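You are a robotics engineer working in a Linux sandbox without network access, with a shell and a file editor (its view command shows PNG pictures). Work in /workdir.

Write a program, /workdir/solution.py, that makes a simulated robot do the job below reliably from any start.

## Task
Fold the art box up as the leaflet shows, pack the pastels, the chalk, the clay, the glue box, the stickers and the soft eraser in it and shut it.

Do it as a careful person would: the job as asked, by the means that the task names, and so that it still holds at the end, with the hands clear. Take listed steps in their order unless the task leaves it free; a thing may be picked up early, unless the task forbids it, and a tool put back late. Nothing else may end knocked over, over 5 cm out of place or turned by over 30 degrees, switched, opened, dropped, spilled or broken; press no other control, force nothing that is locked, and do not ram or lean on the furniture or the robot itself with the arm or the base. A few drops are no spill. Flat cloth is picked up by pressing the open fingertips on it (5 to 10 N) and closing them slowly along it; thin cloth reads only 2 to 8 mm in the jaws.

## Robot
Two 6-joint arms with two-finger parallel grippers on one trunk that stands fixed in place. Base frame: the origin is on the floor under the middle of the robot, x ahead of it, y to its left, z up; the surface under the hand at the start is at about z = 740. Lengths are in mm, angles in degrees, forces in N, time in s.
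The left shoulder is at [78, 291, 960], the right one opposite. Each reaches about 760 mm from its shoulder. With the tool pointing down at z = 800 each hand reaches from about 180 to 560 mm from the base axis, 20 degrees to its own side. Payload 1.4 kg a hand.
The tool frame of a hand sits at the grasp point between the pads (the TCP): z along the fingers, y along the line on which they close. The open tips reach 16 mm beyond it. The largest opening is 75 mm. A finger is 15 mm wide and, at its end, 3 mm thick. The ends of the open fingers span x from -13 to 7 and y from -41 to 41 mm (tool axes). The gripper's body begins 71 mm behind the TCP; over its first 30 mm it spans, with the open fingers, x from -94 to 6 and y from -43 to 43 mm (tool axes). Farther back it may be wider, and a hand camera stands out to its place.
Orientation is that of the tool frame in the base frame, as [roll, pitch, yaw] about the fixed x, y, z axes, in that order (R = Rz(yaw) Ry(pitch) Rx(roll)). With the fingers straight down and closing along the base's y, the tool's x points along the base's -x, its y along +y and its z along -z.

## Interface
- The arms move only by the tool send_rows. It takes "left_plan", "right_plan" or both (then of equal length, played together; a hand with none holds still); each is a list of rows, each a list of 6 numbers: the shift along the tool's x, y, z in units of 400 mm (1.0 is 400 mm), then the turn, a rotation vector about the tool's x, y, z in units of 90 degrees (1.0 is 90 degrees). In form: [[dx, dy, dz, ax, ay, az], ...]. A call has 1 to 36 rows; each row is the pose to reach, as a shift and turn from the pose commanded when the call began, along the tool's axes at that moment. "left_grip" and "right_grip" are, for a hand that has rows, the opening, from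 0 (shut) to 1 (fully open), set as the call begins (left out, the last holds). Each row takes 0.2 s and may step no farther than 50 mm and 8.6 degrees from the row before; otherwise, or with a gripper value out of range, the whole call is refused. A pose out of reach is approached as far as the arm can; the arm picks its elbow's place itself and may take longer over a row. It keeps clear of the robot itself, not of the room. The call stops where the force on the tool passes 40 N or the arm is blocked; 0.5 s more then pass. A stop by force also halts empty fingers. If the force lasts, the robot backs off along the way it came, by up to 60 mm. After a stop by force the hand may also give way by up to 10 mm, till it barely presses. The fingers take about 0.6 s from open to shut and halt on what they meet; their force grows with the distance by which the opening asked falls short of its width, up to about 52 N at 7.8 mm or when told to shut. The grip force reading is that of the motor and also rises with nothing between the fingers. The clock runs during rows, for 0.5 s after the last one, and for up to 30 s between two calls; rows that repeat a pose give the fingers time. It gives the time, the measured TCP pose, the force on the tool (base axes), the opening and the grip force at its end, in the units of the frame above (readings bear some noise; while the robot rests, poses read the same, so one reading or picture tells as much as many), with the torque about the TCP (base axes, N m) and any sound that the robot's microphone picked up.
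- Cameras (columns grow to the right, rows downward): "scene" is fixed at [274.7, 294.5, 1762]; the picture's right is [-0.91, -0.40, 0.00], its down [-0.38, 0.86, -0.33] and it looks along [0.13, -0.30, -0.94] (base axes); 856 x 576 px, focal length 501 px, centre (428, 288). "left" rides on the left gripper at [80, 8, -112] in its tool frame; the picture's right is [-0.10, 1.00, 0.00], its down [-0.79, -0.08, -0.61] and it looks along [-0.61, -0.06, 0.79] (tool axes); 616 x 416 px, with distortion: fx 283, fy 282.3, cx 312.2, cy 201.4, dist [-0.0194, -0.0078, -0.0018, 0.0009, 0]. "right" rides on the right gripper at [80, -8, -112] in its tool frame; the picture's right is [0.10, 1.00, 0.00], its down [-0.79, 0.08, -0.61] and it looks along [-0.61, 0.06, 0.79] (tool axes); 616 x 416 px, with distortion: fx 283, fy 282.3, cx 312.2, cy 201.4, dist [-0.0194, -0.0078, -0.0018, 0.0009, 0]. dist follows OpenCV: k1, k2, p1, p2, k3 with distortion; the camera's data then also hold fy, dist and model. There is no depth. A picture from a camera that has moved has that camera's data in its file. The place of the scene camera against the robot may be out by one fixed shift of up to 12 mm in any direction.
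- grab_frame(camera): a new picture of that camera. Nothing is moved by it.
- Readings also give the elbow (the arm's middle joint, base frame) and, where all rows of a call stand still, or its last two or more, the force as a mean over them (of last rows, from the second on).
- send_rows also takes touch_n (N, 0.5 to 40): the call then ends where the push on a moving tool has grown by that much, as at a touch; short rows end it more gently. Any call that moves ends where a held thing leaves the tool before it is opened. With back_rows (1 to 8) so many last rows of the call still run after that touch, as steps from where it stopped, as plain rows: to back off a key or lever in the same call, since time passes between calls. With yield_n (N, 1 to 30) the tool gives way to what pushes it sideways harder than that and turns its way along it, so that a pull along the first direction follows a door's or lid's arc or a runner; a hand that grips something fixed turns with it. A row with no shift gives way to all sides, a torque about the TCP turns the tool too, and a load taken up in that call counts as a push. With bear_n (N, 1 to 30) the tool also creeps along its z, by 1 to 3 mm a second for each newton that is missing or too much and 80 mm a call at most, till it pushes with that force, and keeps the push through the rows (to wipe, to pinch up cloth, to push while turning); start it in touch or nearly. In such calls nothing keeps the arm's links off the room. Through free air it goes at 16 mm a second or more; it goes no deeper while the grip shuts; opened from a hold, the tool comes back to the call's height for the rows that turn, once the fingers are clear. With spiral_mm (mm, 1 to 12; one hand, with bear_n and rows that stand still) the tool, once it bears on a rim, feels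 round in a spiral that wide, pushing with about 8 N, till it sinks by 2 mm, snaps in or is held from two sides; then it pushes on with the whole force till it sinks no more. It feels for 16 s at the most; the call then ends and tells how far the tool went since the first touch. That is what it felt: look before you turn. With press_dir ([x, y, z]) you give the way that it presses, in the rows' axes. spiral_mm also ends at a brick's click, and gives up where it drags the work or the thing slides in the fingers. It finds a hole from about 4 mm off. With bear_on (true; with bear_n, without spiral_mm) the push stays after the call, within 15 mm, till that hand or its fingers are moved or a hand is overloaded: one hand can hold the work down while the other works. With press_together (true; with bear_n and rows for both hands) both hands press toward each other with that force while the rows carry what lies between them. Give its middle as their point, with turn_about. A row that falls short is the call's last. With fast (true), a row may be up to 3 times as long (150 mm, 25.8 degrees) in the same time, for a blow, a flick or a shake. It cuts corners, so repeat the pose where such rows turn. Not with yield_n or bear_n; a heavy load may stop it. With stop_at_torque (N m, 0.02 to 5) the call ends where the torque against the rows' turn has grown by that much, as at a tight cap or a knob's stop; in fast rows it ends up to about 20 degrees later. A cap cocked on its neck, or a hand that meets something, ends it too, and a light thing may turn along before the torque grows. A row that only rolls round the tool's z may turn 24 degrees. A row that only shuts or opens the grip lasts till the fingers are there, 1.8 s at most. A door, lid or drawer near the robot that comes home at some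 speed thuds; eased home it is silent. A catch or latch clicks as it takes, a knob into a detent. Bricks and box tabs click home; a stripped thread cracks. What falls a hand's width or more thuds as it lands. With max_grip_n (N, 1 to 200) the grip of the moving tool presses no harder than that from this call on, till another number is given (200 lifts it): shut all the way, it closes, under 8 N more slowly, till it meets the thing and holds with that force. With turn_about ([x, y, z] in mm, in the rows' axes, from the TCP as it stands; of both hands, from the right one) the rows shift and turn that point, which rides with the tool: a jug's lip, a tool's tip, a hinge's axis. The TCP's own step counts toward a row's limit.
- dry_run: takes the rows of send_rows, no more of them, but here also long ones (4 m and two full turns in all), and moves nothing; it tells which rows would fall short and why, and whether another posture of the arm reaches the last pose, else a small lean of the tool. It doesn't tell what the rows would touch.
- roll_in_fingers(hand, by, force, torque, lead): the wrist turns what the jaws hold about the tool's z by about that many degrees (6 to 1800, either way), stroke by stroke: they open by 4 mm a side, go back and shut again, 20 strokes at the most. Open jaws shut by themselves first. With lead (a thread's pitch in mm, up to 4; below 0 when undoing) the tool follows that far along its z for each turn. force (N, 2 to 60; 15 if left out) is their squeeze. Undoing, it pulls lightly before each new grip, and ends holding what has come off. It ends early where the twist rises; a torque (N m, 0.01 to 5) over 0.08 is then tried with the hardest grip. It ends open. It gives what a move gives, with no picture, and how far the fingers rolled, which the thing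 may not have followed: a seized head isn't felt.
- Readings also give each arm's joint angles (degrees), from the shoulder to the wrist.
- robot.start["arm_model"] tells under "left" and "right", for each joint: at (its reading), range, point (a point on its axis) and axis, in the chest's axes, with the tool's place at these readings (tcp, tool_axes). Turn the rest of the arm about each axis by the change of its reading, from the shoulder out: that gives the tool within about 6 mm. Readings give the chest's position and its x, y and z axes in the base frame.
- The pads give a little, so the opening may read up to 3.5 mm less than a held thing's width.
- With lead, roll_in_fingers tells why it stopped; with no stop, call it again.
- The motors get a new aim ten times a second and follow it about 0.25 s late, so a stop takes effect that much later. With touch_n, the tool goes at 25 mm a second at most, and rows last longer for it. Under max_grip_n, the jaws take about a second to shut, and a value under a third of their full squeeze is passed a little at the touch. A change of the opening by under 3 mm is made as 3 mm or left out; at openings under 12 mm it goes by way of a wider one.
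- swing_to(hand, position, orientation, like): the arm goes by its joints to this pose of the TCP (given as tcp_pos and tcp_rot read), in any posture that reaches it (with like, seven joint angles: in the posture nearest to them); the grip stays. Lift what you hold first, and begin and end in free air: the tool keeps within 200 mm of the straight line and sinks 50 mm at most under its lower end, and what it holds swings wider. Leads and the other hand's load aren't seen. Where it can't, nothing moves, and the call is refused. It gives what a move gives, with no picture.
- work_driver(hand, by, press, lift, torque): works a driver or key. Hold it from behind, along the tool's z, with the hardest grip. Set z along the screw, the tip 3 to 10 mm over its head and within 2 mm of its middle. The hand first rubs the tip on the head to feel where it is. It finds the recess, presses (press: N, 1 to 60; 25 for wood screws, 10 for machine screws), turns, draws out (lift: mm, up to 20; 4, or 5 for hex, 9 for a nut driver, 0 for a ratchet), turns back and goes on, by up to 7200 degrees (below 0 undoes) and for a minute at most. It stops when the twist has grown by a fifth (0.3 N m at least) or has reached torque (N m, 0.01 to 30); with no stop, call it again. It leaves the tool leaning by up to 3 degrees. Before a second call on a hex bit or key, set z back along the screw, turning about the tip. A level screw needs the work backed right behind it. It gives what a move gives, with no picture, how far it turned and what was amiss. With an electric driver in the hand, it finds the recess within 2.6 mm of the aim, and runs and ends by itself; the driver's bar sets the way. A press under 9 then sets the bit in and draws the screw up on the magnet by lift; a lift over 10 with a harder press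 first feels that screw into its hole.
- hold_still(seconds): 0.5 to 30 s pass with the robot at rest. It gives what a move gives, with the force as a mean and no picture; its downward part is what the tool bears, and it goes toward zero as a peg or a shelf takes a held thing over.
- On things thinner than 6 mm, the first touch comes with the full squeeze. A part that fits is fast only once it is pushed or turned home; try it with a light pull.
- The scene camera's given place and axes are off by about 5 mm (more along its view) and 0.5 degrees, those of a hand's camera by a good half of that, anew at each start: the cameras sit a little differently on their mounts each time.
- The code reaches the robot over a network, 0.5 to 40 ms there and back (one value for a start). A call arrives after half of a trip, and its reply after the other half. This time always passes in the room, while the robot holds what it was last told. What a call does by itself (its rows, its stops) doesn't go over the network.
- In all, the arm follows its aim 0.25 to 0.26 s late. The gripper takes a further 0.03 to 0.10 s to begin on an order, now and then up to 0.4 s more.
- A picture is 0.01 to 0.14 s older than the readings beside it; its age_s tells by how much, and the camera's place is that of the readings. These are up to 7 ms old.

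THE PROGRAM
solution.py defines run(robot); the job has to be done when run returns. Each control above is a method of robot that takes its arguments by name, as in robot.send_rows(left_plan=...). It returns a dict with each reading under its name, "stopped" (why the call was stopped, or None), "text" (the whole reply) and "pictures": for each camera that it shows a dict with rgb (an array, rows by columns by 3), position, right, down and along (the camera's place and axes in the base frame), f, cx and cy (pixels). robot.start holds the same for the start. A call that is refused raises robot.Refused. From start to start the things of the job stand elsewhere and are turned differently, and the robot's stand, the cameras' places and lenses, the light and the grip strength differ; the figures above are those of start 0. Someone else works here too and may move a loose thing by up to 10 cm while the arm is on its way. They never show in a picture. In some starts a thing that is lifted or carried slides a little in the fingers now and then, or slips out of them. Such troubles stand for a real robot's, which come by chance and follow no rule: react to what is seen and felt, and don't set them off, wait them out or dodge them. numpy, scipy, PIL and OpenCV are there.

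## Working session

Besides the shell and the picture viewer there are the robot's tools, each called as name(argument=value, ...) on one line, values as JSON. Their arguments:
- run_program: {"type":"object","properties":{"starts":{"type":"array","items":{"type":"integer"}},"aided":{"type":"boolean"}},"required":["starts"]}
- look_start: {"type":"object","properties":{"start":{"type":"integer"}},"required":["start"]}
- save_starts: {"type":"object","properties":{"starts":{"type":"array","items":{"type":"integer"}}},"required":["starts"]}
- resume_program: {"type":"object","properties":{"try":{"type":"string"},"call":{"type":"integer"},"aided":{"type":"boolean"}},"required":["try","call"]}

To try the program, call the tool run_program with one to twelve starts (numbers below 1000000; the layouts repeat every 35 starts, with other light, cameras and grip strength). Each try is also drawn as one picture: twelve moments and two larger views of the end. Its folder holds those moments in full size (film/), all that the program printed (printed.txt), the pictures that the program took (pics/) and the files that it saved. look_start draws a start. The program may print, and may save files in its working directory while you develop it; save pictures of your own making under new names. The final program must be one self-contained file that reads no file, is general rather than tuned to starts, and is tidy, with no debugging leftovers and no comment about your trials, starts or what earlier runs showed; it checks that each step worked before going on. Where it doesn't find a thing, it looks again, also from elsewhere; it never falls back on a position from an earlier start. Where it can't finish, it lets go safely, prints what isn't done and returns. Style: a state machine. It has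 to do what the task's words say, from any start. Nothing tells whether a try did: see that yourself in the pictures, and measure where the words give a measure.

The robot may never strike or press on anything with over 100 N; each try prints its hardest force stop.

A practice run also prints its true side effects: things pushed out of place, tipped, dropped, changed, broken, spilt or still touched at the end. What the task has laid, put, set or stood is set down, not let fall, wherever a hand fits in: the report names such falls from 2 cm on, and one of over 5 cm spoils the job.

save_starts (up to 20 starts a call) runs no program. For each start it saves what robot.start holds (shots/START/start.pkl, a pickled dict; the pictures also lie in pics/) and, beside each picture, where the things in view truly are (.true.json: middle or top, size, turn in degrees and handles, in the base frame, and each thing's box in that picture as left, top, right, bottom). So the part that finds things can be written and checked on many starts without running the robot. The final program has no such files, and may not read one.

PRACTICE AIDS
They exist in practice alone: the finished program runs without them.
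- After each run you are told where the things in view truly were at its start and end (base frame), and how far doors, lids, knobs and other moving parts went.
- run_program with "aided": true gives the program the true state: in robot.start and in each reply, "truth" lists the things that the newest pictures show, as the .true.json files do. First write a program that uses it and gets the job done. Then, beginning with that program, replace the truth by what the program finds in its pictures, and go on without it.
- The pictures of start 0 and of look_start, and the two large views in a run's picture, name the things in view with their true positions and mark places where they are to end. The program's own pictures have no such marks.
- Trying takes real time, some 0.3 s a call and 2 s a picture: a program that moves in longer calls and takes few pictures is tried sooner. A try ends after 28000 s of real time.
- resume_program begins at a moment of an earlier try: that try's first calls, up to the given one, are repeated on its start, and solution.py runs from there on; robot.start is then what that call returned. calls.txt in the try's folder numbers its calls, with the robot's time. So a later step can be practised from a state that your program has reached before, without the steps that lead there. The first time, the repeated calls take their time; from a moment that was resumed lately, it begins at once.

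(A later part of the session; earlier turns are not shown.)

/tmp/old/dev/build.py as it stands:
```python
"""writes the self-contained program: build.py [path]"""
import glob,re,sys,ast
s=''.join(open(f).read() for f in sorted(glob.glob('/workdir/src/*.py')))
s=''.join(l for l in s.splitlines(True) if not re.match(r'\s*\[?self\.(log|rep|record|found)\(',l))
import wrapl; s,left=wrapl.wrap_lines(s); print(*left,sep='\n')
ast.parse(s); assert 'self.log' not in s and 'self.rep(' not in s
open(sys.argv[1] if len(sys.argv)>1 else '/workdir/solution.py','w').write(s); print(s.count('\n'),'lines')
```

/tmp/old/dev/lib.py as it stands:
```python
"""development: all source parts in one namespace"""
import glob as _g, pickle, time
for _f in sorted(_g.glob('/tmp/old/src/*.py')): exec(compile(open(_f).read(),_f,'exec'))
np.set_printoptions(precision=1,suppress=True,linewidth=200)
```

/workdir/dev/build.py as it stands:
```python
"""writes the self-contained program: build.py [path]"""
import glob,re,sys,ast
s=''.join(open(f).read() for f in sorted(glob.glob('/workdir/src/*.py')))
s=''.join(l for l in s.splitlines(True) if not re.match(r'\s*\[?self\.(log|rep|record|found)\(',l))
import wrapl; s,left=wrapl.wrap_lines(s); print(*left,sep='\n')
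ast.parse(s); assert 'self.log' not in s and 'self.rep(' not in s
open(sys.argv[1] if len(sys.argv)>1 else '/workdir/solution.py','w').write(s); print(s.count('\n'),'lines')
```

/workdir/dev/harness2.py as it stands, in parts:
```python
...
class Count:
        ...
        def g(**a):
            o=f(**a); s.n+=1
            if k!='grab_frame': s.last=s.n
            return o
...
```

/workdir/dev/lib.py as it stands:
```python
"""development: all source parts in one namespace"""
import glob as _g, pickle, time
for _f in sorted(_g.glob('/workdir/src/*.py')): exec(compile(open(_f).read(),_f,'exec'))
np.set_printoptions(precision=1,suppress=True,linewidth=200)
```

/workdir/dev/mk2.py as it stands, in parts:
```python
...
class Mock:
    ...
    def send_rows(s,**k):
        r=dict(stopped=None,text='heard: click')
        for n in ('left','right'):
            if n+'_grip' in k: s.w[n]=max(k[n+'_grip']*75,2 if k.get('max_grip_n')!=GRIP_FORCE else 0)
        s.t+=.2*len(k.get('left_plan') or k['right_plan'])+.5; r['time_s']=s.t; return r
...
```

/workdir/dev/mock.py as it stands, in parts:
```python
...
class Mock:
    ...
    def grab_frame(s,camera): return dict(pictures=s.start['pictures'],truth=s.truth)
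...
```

```bash
cd /workdir; cat > solution.py <<'EOF'
import sys; sys.path.insert(0,'/workdir/dev')
from harness2 import *
def show(r,tag):
    print(tag,r['time_s'],r['stopped'],*[(k,r[k]) for k in r if k.startswith('left_') and k[5:] in('tcp_pos','tcp_rot','wrist_force','grip_width','joint angles','wrist_torque')])
def run(robot):
    r=robot.start; show(r,'start'); print(r['text'][-300:])
    for c in ('scene','left','right'): g=robot.grab_frame(camera=c); T={t['name']:t for t in g['truth']}; print(c,[(n,t['centre'],t.get('yaw'),t.get('tilt')) for n,t in T.items() if n in THINGS or n=='art box'])
    if r['time_s']>850:
        for d in ((0,0,15),(0,0,15),(-15,0,0),(0,0,15)):
            R=Rotation.from_euler('xyz',r['left_tcp_rot'],degrees=True).as_matrix(); v=R.T@d/400
            r=robot.send_rows(left_plan=[[*(v*k/3),0,0,0] for k in (1,2,3,3)]); show(r,str(d))
        robot.grab_frame(camera='left'); robot.grab_frame(camera='scene')
EOF
```

```text
(no output)
```

resume_program(try="116_start3122", call=486, aided=true)

```text
start 3122: the program ran to its end; ended at 901 s after 9 calls; force stops 0; side effects: none; picture: runs/118_start3122/film.png
truly, at the start (base frame, mm): art box middle [358.0, -341.0, 741.0], turned -66.0 degrees; pastels middle [771.0, -144.0, 748.0], turned -113.0 degrees; art box inside top [360.0, -340.0, 743.0], turned -66.0 degrees; chalk middle [713.0, 35.0, 750.0], turned -68.0 degrees; clay middle [643.0, -70.0, 749.0], turned -38.0 degrees; glue box middle [379.0, -687.0, 750.0], turned -41.0 degrees; stickers middle [67.0, -482.0, 750.0], turned 125.0 degrees; soft eraser middle [321.0, -582.0, 748.0], turned 133.0 degrees; art box front wall middle [255.0, -387.0, 741.0], turned to -0.0 degrees (shut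 90.0, open 0.0); art box wall top middle [227.0, -399.0, 741.0], turned to -0.0 degrees (shut 90.0, open 0.0); art box inner wall middle [200.0, -410.0, 741.0], turned to -0.0 degrees (shut 90.0, open 0.0); art box right front ear middle [307.0, -503.0, 741.0], turned to -0.0 degrees (shut 90.0, open 0.0); art box left front ear middle [204.0, -269.0, 741.0], turned to -0.0 degrees (shut 90.0, open 0.0); art box right side middle [410.0, -458.0, 741.0], turned to 0.0 degrees (shut 90.0, open 0.0); art box left side middle [306.0, -224.0, 741.0], turned to 0.0 degrees (shut 90.0, open 0.0); art box back wall middle [462.0, -295.0, 741.0], turned to -0.0 degrees (shut 90.0, open 0.0)
truly, at the end (base frame, mm): art box middle [407.0, -189.0, 741.0], turned -16.0 degrees; pastels middle [376.0, -146.0, 751.0], turned 165.0 degrees; art box inside top [408.0, -187.0, 743.0], turned -16.0 degrees; chalk middle [713.0, 35.0, 750.0], turned -68.0 degrees; clay middle [643.0, -70.0, 749.0], turned -38.0 degrees; glue box middle [453.0, -201.0, 753.0], turned 75.0 degrees; stickers middle [67.0, -482.0, 750.0], turned 125.0 degrees; soft eraser middle [287.0, -617.0, 748.0], turned 90.0 degrees; art box right lid wing middle [559.0, -14.0, 806.0], turned to 88.7 degrees (shut 90.0, open 0.0); art box wall top middle [384.0, -269.0, 794.0], turned to 91.2 degrees (shut 90.0, open 0.0); art box front wall middle [383.0, -273.0, 768.0], turned to 89.5 degrees (shut 90.0, open 0.0); art box inner wall middle [385.0, -266.0, 768.0], turned to 88.0 degrees (shut 90.0, open 0.0); art box lid flap middle [487.0, 89.0, 833.0], turned to 76.8 degrees (shut 90.0, open 0.0); art box lid middle [467.0, 16.0, 785.0], turned to -1.2 degrees (shut 90.0, open 0.0); art box left side middle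 [310.0, -161.0, 768.0], turned to 89.7 degrees (shut 90.0, open 0.0); art box right side middle [505.0, -217.0, 768.0], turned to 89.6 degrees (shut 90.0, open 0.0)
truly, parts that move: art box front wall turns from 90 (shut) to 0 (open) degrees: -0 at the start, -0 to 90.5 on the way, 89.5 at the end; art box wall top turns from 90 (shut) to 0 (open) degrees: -0 at the start, -0 to 97.4 on the way, 91.2 at the end; art box inner wall turns from 90 (shut) to 0 (open) degrees: -0 at the start, -0 to 120 on the way, 88 at the end; art box right front ear turns from 90 (shut) to 0 (open) degrees: -0 at the start, -74.9 to 145.5 on the way, 89.6 at the end; art box left front ear turns from 90 (shut) to 0 (open) degrees: -0 at the start, -77.4 to 144.8 on the way, 89.6 at the end; art box right side turns from 90 (shut) to 0 (open) degrees: 0 at the start, 0 to 160.5 on the way, 89.6 at the end; art box left side turns from 90 (shut) to 0 (open) degrees: 0 at the start, 0 to 160.9 on the way, 89.7 at the end; art box back wall turns from 90 (shut) to 0 (open) degrees: -0 at the start, -0.5 to 21.9 on the way, 21.5 at the end
ue', [0.01, 0.06, 0.04]) ('left_grip_width', 0.0) ('left_joint angles', [21.0, 68.9, 0.0, 54.5, 7.5, 102.4, 99.2])
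_grip_width: 75.1
right_grasp_force: 0.1
right_joint angles: [0.7, 12.9, 0.0, 95.7, 74.8, 91.7, -0.9]
right_elbow: [139.1, -299.1, 1217.0]
left joints allow a turn about the tool's z of: [60.0, -10.0]
chest position: [-0.1, -0.1, 960.1]
chest axes: [[1.0, 0.0, 0.0], [0.0, 1.0, 0.0], [0.0, 0.0, 1.0]]
scene [('art box', [407.0, -189.0, 741.0], -16.0, 0), ('pastels', [376.0, -146.0, 751.0], 165.0, 0), ('chalk', [713.0, 35.0, 750.0], -68.0, 0), ('clay', [643.0, -70.0, 749.0], -38.0, 0), ('glue box', [453.0, -201.0, 753.0], 75.0, 0), ('stickers', [67.0, -482.0, 750.0], 125.0, 0), ('soft eraser', [287.0, -617.0, 748.0], 90.0, 0)]
left [('art box', [407.0, -189.0, 741.0], -16.0, 0), ('pastels', [376.0, -146.0, 751.0], 165.0, 0), ('chalk', [713.0, 35.0, 750.0], -68.0, 0), ('clay', [643.0, -70.0, 749.0], -38.0, 0), ('glue box', [453.0, -201.0, 753.0], 75.0, 0), ('stickers', [67.0, -482.0, 750.0], 125.0, 0), ('soft eraser', [287.0, -617.0, 748.0], 90.0, 0)]
right [('art box', [407.0, -189.0, 741.0], -16.0, 0), ('pastels', [376.0, -146.0, 751.0], 165.0, 0), ('chalk', [713.0, 35.0, 750.0], -68.0, 0), ('clay', [643.0, -70.0, 749.0], -38.0, 0), ('glue box', [453.0, -201.0, 753.0], 75.0, 0), ('stickers', [67.0, -482.0, 750.0], 125.0, 0), ('soft eraser', [287.0, -617.0, 748.0], 90.0, 0)]
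(0, 0, 15) 897.2 None ('left_tcp_pos', [704.6, 45.3, 821.3]) ('left_tcp_rot', [-130.0, 1.0, -95.7]) ('left_wrist_force', [1.2, -1.1, 0.0]) ('left_wrist_torque', [0.01, -0.01, 0.02]) ('left_grip_width', 0.0) ('left_joint angles', [21.0, 67.9, 0.0, 54.7, 8.4, 102.3, 99.2])
(0, 0, 15) 898.6 None ('left_tcp_pos', [702.4, 44.9, 835.1]) ('left_tcp_rot', [-130.3, 1.1, -95.7]) ('left_wrist_force', [-1.3, 0.4, -1.7]) ('left_wrist_torque', [0.01, -0.03, 0.03]) ('left_grip_width', 0.0) ('left_joint angles', [21.1, 66.1, 0.0, 54.9, 10.4, 102.4, 99.2])
(-15, 0, 0) 899.9 None ('left_tcp_pos', [689.3, 46.5, 836.4]) ('left_tcp_rot', [-130.5, 1.2, -96.0]) ('left_wrist_force', [1.0, -0.4, -0.6]) ('left_wrist_torque', [0.0, -0.05, 0.03]) ('left_grip_width', 0.0) ('left_joint angles', [21.4, 62.3, 0.0, 61.8, 7.4, 102.4, 99.3])
(0, 0, 15) 901.2 None ('left_tcp_pos', [689.6, 46.1, 852.1]) ('left_tcp_rot', [-130.1, 1.1, -96.0]) ('left_wrist_force', [3.7, -2.1, -1.2]) ('left_wrist_torque', [0.03, 0.01, -0.03]) ('left_grip_width', 0.0) ('left_joint angles', [21.4, 60.7, 0.0, 61.6, 8.9, 102.4, 99.3])
```

resume_program(try="116_start3126", call=400, aided=true)

```text
start 3126: the program ran to its end; ended at 748 s after 3 calls; force stops 0; side effects: none; picture: runs/119_start3126/film.png
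truly, at the start (base frame, mm): art box middle [510.0, -111.0, 741.0], turned -23.0 degrees; pastels middle [383.0, 380.0, 748.0], turned 157.0 degrees; art box inside top [510.0, -110.0, 743.0], turned -23.0 degrees; chalk middle [523.0, 324.0, 750.0], turned 163.0 degrees; clay middle [714.0, 280.0, 749.0], turned 130.0 degrees; glue box middle [399.0, -425.0, 750.0], turned 20.0 degrees; stickers middle [594.0, -390.0, 750.0], turned 37.0 degrees; soft eraser middle [737.0, -361.0, 748.0], turned -50.0 degrees; art box left front ear middle [348.0, -165.0, 741.0], turned to -0.0 degrees (shut 90.0, open 0.0); art box front wall middle [465.0, -216.0, 741.0], turned to -0.0 degrees (shut 90.0, open 0.0); art box left side middle [392.0, -61.0, 741.0], turned to 0.0 degrees (shut 90.0, open 0.0); art box wall top middle [453.0, -243.0, 741.0], turned to -0.0 degrees (shut 90.0, open 0.0); art box inner wall middle [442.0, -270.0, 741.0], turned to -0.0 degrees (shut 90.0, open 0.0); art box left back ear middle [436.0, 42.0, 741.0], turned to 0.0 degrees (shut 90.0, open 0.0); art box left lid wing middle [490.0, 141.0, 741.0], turned to 0.0 degrees (shut 90.0, open 0.0); art box right front ear middle [583.0, -265.0, 741.0], turned to -0.0 degrees (shut 90.0, open 0.0)
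truly, at the end (base frame, mm): art box middle [400.0, -33.0, 741.0], turned 10.0 degrees; pastels middle [359.0, -6.0, 751.0], turned -170.0 degrees; art box inside top [399.0, -31.0, 743.0], turned 10.0 degrees; chalk middle [361.0, -5.0, 770.0], turned -169.0 degrees; clay middle [372.0, -72.0, 752.0], turned -178.0 degrees; glue box middle [447.0, -30.0, 753.0], turned -80.0 degrees; stickers middle [446.0, -35.0, 773.0], turned -170.0 degrees; soft eraser middle [737.0, -361.0, 748.0], turned -50.0 degrees; art box lid flap middle [351.0, 247.0, 844.0], turned to 76.3 degrees (shut 90.0, open 0.0); art box wall top middle [414.0, -115.0, 795.0], turned to 89.1 degrees (shut 90.0, open 0.0); art box right front ear middle [485.0, -103.0, 768.0], turned to 89.6 degrees (shut 90.0, open 0.0); art box inner wall middle [413.0, -112.0, 769.0], turned to 90.1 degrees (shut 90.0, open 0.0); art box front wall middle [415.0, -119.0, 768.0], turned to 89.5 degrees (shut 90.0, open 0.0); art box right side middle [500.0, -16.0, 768.0], turned to 89.6 degrees (shut 90.0, open 0.0); art box lid middle [363.0, 175.0, 792.0], turned to -0.7 degrees (shut 90.0, open 0.0); art box left lid wing middle [268.0, 154.0, 812.0], turned to 88.0 degrees (shut 90.0, open 0.0)
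truly, parts that move: art box left front ear turns from 90 (shut) to 0 (open) degrees: -0 at the start, -76.8 to 144.7 on the way, 89.6 at the end; art box front wall turns from 90 (shut) to 0 (open) degrees: -0 at the start, -0 to 90.5 on the way, 89.5 at the end; art box left side turns from 90 (shut) to 0 (open) degrees: 0 at the start, 0 to 160.8 on the way, 89.4 at the end; art box wall top turns from 90 (shut) to 0 (open) degrees: -0 at the start, -0 to 96.9 on the way, 89.1 at the end; art box inner wall turns from 90 (shut) to 0 (open) degrees: -0 at the start, -0 to 120.3 on the way, 90.1 at the end; art box left back ear turns from 90 (shut) to 0 (open) degrees: 0 at the start, -76.7 to 172 on the way, 90.5 at the end; art box left lid wing turns from 90 (shut) to 0 (open) degrees: 0 at the start, -0.2 to 149.7 on the way, 88 at the end; art box right front ear turns from 90 (shut) to 0 (open) degrees: -0 at the start, -46 to 145.7 on the way, 89.6 at the end
start 748.3 None ('left_tcp_pos', [329.5, 298.6, 958.7]) ('left_tcp_rot', [-178.7, 2.4, -177.3]) ('left_wrist_force', [0.7, 0.1, 0.7]) ('left_wrist_torque', [0.01, 0.0, 0.01]) ('left_grip_width', 74.7) ('left_joint angles', [-0.7, 6.9, 0.0, 101.7, 68.9, 88.8, 2.0])
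p_width: 75.0
right_grasp_force: 0.0
right_joint angles: [28.5, 29.0, 0.0, 77.0, 55.4, 74.6, -59.8]
right_elbow: [190.0, -229.0, 1191.0]
right joints allow a turn about the tool's z of: [180.0, -50.0]
chest position: [-0.1, -0.0, 960.1]
chest axes: [[1.0, 0.0, 0.0], [0.0, 1.0, 0.0], [0.0, 0.0, 1.0]]
scene [('art box', [400.0, -33.0, 741.0], 10.0, 0), ('pastels', [359.0, -6.0, 751.0], -170.0, 0), ('chalk', [361.0, -5.0, 770.0], -169.0, 0), ('clay', [372.0, -72.0, 752.0], -178.0, 0), ('glue box', [447.0, -30.0, 753.0], -80.0, 0), ('stickers', [446.0, -35.0, 773.0], -170.0, 0), ('soft eraser', [737.0, -361.0, 748.0], -50.0, 0)]
left [('art box', [400.0, -33.0, 741.0], 10.0, 0), ('pastels', [359.0, -6.0, 751.0], -170.0, 0), ('chalk', [361.0, -5.0, 770.0], -169.0, 0), ('clay', [372.0, -72.0, 752.0], -178.0, 0), ('glue box', [447.0, -30.0, 753.0], -80.0, 0), ('stickers', [446.0, -35.0, 773.0], -170.0, 0), ('soft eraser', [737.0, -361.0, 748.0], -50.0, 0)]
right [('art box', [400.0, -33.0, 741.0], 10.0, 0), ('pastels', [359.0, -6.0, 751.0], -170.0, 0), ('chalk', [361.0, -5.0, 770.0], -169.0, 0), ('clay', [372.0, -72.0, 752.0], -178.0, 0), ('glue box', [447.0, -30.0, 753.0], -80.0, 0), ('stickers', [446.0, -35.0, 773.0], -170.0, 0), ('soft eraser', [737.0, -361.0, 748.0], -50.0, 0)]
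```

```bash
cd /workdir; head -3 runs/118_start3122/printed.txt | cut -c1-500; cat > solution.py <<'EOF'
import sys; sys.path.insert(0,'/workdir/dev')
from harness2 import *
def show(r,tag):
    print(tag,r['time_s'],r['stopped'],*[r[k] for k in r if k.startswith('left_') and k[5:] in('tcp_pos','tcp_rot','wrist_force','grip_width','joint angles','wrist_torque')])
def run(robot):
    r=robot.start; print(r['text']); show(r,'start')
    for c in ('scene','left'): g=robot.grab_frame(camera=c)
    for d in ((0,0,0),(0,0,10),(0,0,15),(-15,0,0),(0,0,15)):
        R=Rotation.from_euler('xyz',r['left_tcp_rot'],degrees=True).as_matrix(); v=R.T@d/400
        r=robot.send_rows(left_plan=[[*(v*k/3),0,0,0] for k in (1,2,3,3)]); show(r,str(d))
    robot.grab_frame(camera='left')
EOF
grep -n "draw chalk" -A14 runs/117_start3122/log.txt | cut -c1-200
```

```text
start 895.8 None ('left_tcp_pos', [705.6, 45.2, 814.1]) ('left_tcp_rot', [-129.9, 1.0, -95.6]) ('left_wrist_force', [-3.3, 2.0, 0.8]) ('left_wrist_torque', [0.01, 0.06, 0.04]) ('left_grip_width', 0.0) ('left_joint angles', [21.0, 68.9, 0.0, 54.5, 7.5, 102.4, 99.2])
_grip_width: 75.1
right_grasp_force: 0.1
195:draw chalk [716.  35.] [686.  87.]
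196-  found chalk [714.3  36.9 750.5] err [-0.8  1.5  0.5] 1 (85, 36, 21) tilt 0 views 2
197-  pick chalk left [2.6 2. ]
198-  CLOSE left 1 [258.3 224.7  22.5]
199-  poked: l tip [249.8 223.9  18.4] err [-8.5 -0.8 -4. ] [ 0.6  2.  -0.3] F [-3.9  1.4 10.9] w 0.0
200-  CLOSE left 1 [252.5 232.9  22.5]
201-  drawn: l tip [247.7 231.9  17.4] err [-4.8 -0.9 -5. ] [ 0.5  0.9 -0.3] F [ 1.7 -3.1  9.6] w 0.0
202-  CLOSE left 1 [240.8 249.2  22.5]
203-  drawn: l tip [237.7 248.9  17.5] err [-3.1 -0.3 -5. ] [ 0.3  0.5 -0.2] F [ 2.5 -2.3  9.7] w 0.0
204-  drawn: l tip [220.3 274.4  18.1] err [-3.   0.7 -4.4] [0.4 0.7 0.1] F [ 2.4 -3.1  9.9] w 0.0
205-  found chalk [686.7  91.5 750.5] err [-0.4  2.2  0.5] 1 (85, 36, 21) tilt 0 views 2
206-  drawn chalk [4.1 2.3]
207-  found chalk [685.5  88.  750.5] err [-1.7 -1.3  0.5] 1 (85, 36, 21) tilt 0 views 2
208-  pick chalk left [3.7 0.1]
209-  at chalk: l tip [234.4 262.4  15.5] err [ 1.3 -0.7  4.5] [ 0.1 -0.2 -0.3] F [ 2.5 -0.3  0.6] w 61.9
```

resume_program(try="116_start3122", call=492, aided=true)

```text
start 3122: the program ran to its end; ended at 918 s after 8 calls; force stops 1, the hardest at 40 N; side effects: art box right dust is still touched; maple table is still touched; picture: runs/120_start3122/film.png
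truly, at the start (base frame, mm): art box middle [358.0, -341.0, 741.0], turned -66.0 degrees; pastels middle [771.0, -144.0, 748.0], turned -113.0 degrees; art box inside top [360.0, -340.0, 743.0], turned -66.0 degrees; chalk middle [713.0, 35.0, 750.0], turned -68.0 degrees; clay middle [643.0, -70.0, 749.0], turned -38.0 degrees; glue box middle [379.0, -687.0, 750.0], turned -41.0 degrees; stickers middle [67.0, -482.0, 750.0], turned 125.0 degrees; soft eraser middle [321.0, -582.0, 748.0], turned 133.0 degrees; art box front wall middle [255.0, -387.0, 741.0], turned to -0.0 degrees (shut 90.0, open 0.0); art box wall top middle [227.0, -399.0, 741.0], turned to -0.0 degrees (shut 90.0, open 0.0); art box inner wall middle [200.0, -410.0, 741.0], turned to -0.0 degrees (shut 90.0, open 0.0); art box right front ear middle [307.0, -503.0, 741.0], turned to -0.0 degrees (shut 90.0, open 0.0); art box left front ear middle [204.0, -269.0, 741.0], turned to -0.0 degrees (shut 90.0, open 0.0); art box right side middle [410.0, -458.0, 741.0], turned to 0.0 degrees (shut 90.0, open 0.0); art box left side middle [306.0, -224.0, 741.0], turned to 0.0 degrees (shut 90.0, open 0.0); art box back wall middle [462.0, -295.0, 741.0], turned to -0.0 degrees (shut 90.0, open 0.0)
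truly, at the end (base frame, mm): art box middle [400.0, -195.0, 741.0], turned -9.0 degrees; pastels middle [364.0, -155.0, 751.0], turned 172.0 degrees; art box inside top [401.0, -193.0, 743.0], turned -9.0 degrees; chalk middle [713.0, 35.0, 750.0], turned -68.0 degrees; clay middle [643.0, -70.0, 749.0], turned -38.0 degrees; glue box middle [447.0, -201.0, 753.0], turned 82.0 degrees; stickers middle [67.0, -482.0, 750.0], turned 125.0 degrees; soft eraser middle [287.0, -617.0, 748.0], turned 90.0 degrees; art box right lid wing middle [530.0, 10.0, 775.0], turned to 91.0 degrees (shut 90.0, open 0.0); art box wall top middle [388.0, -277.0, 794.0], turned to 91.2 degrees (shut 90.0, open 0.0); art box front wall middle [387.0, -281.0, 768.0], turned to 89.5 degrees (shut 90.0, open 0.0); art box inner wall middle [388.0, -274.0, 768.0], turned to 88.0 degrees (shut 90.0, open 0.0); art box lid flap middle [447.0, 107.0, 783.0], turned to 76.5 degrees (shut 90.0, open 0.0); art box lid middle [434.0, 23.0, 755.0], turned to -2.2 degrees (shut 90.0, open 0.0); art box left side middle [300.0, -179.0, 768.0], turned to 89.7 degrees (shut 90.0, open 0.0); art box right back ear middle [485.0, -123.0, 768.0], turned to 89.9 degrees (shut 90.0, open 0.0)
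truly, parts that move: art box front wall turns from 90 (shut) to 0 (open) degrees: -0 at the start, -0 to 89.5 on the way, 89.5 at the end; art box wall top turns from 90 (shut) to 0 (open) degrees: -0 at the start, -0 to 91.2 on the way, 91.2 at the end; art box inner wall turns from 90 (shut) to 0 (open) degrees: -0 at the start, -0 to 88 on the way, 88 at the end; art box right front ear turns from 90 (shut) to 0 (open) degrees: -0 at the start, -0 to -0 on the way, -0 at the end; art box left front ear turns from 90 (shut) to 0 (open) degrees: -0 at the start, -0 to -0 on the way, -0 at the end; art box right side turns from 90 (shut) to 0 (open) degrees: 0 at the start, 0 to 89.6 on the way, 89.6 at the end; art box left side turns from 90 (shut) to 0 (open) degrees: 0 at the start, 0 to 89.7 on the way, 89.7 at the end; art box back wall turns from 90 (shut) to 0 (open) degrees: -0 at the start, -0 to -0 on the way, -0 at the end
time_s: 909.5
left_tcp_pos: [654.9, 73.8, 753.0]
left_tcp_rot: [-132.5, 9.3, -95.7]
left_wrist_force: [3.2, -9.3, -1.0]
left_wrist_torque: [2.82, 0.18, 1.87]
left_grip_width: 0.0
left_grasp_force: 0.0
left_joint angles: [21.7, 64.2, 0.0, 76.8, -6.5, 107.9, 94.3]
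left_elbow: [298.9, 205.2, 1074.9]
right_tcp_pos: [332.3, -302.5, 959.1]
right_tcp_rot: [-178.4, -3.3, -178.4]
right_wrist_force: [0.4, -0.4, 0.9]
right_wrist_torque: [0.05, 0.0, 0.01]
right_grip_width: 75.1
right_grasp_force: 0.1
right_joint angles: [0.7, 12.9, 0.0, 95.7, 74.8, 91.6, -0.9]
right_elbow: [139.1, -299.1, 1217.0]
left joints allow a turn about the tool's z of: [220.0, -20.0]
chest position: [0.0, -0.4, 960.1]
chest axes: [[1.0, 0.0, -0.0001], [0.0, 1.0, 0.0004], [0.0001, -0.0004, 1.0]]
stops so far: 1, the hardest at 40 N
stopped in row 5 (left hand): the force on the tool passed its limit at 40 N (the readings are from after the stop); the commanded pose is now the measured one
start 909.5 stopped in row 5 (left hand): the force on the tool passed its limit at 40 N (the readings are from after the stop); the commanded pose is now the measured one [654.9, 73.8, 753.0] [-132.5, 9.3, -95.7] [3.2, -9.3, -1.0] [2.82, 0.18, 1.87] 0.0 [21.7, 64.2, 0.0, 76.8, -6.5, 107.9, 94.3]
(0, 0, 0) 911.4 stopped in row 4 (left hand): the arm was blocked (hand on something outside); the commanded pose is now the measured one [654.3, 72.5, 753.6] [-131.7, 14.0, -95.7] [9.8, -5.7, -4.2] [1.43, 0.87, 0.71] 0.0 [22.9, 64.3, 0.0, 76.5, -6.7, 111.9, 91.4]
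(0, 0, 10) 913.2 stopped in row 4 (left hand): the arm was blocked (hand on something outside); the commanded pose is now the measured one [654.2, 72.0, 753.5] [-131.4, 15.6, -95.7] [5.5, -5.2, -1.9] [0.99, 0.99, 0.58] 0.0 [23.3, 64.4, 0.0, 76.2, -6.7, 113.3, 90.4]
(0, 0, 15) 915.0 stopped in row 4 (left hand): the arm was blocked (hand on something outside); the commanded pose is now the measured one [654.2, 72.0, 753.5] [-131.4, 16.5, -95.7] [4.0, -2.3, -0.9] [0.54, 1.11, 0.38] 0.0 [23.5, 64.5, 0.0, 76.0, -6.6, 114.1, 89.9]
(-15, 0, 0) 916.8 stopped in row 4 (left hand): the arm was blocked (hand on something outside); the commanded pose is now the measured one [652.7, 70.4, 753.0] [-128.3, 16.0, -95.1] [3.8, -2.3, 0.9] [0.5, 1.22, 0.34] 0.0 [23.7, 64.3, 0.0, 79.5, -13.0, 114.4, 89.5]
(0, 0, 15) 918.2 None [652.7, 70.4, 754.4] [-128.6, 16.1, -95.3] [17.3, -6.6, -8.9] [0.6, 1.09, 0.37] 0.0 [23.7, 64.0, 0.0, 79.3, -12.1, 114.3, 89.5]
```

```bash
cd /workdir; ls; ls bak | tail -5; wc -l src/*.py; cd dev; python3 build.py; cd ..; diff solution.py bak/solution_116.py && echo same
```

```text
__pycache__
bak
dev
pics
runs
shots
solution.py
src
start0
solution_095.py
solution_106.py
solution_109.py
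solution_111.py
solution_116.py
   147 src/a_math.py
   133 src/b_arm.py
    96 src/c_box.py
   141 src/d_view.py
   245 src/e_track.py
   241 src/e_where.py
   257 src/f_body.py
   337 src/h_moves.py
   251 src/i_survey.py
   524 src/j_work.py
   573 src/k_job.py
  2945 total

3017 lines
same
```

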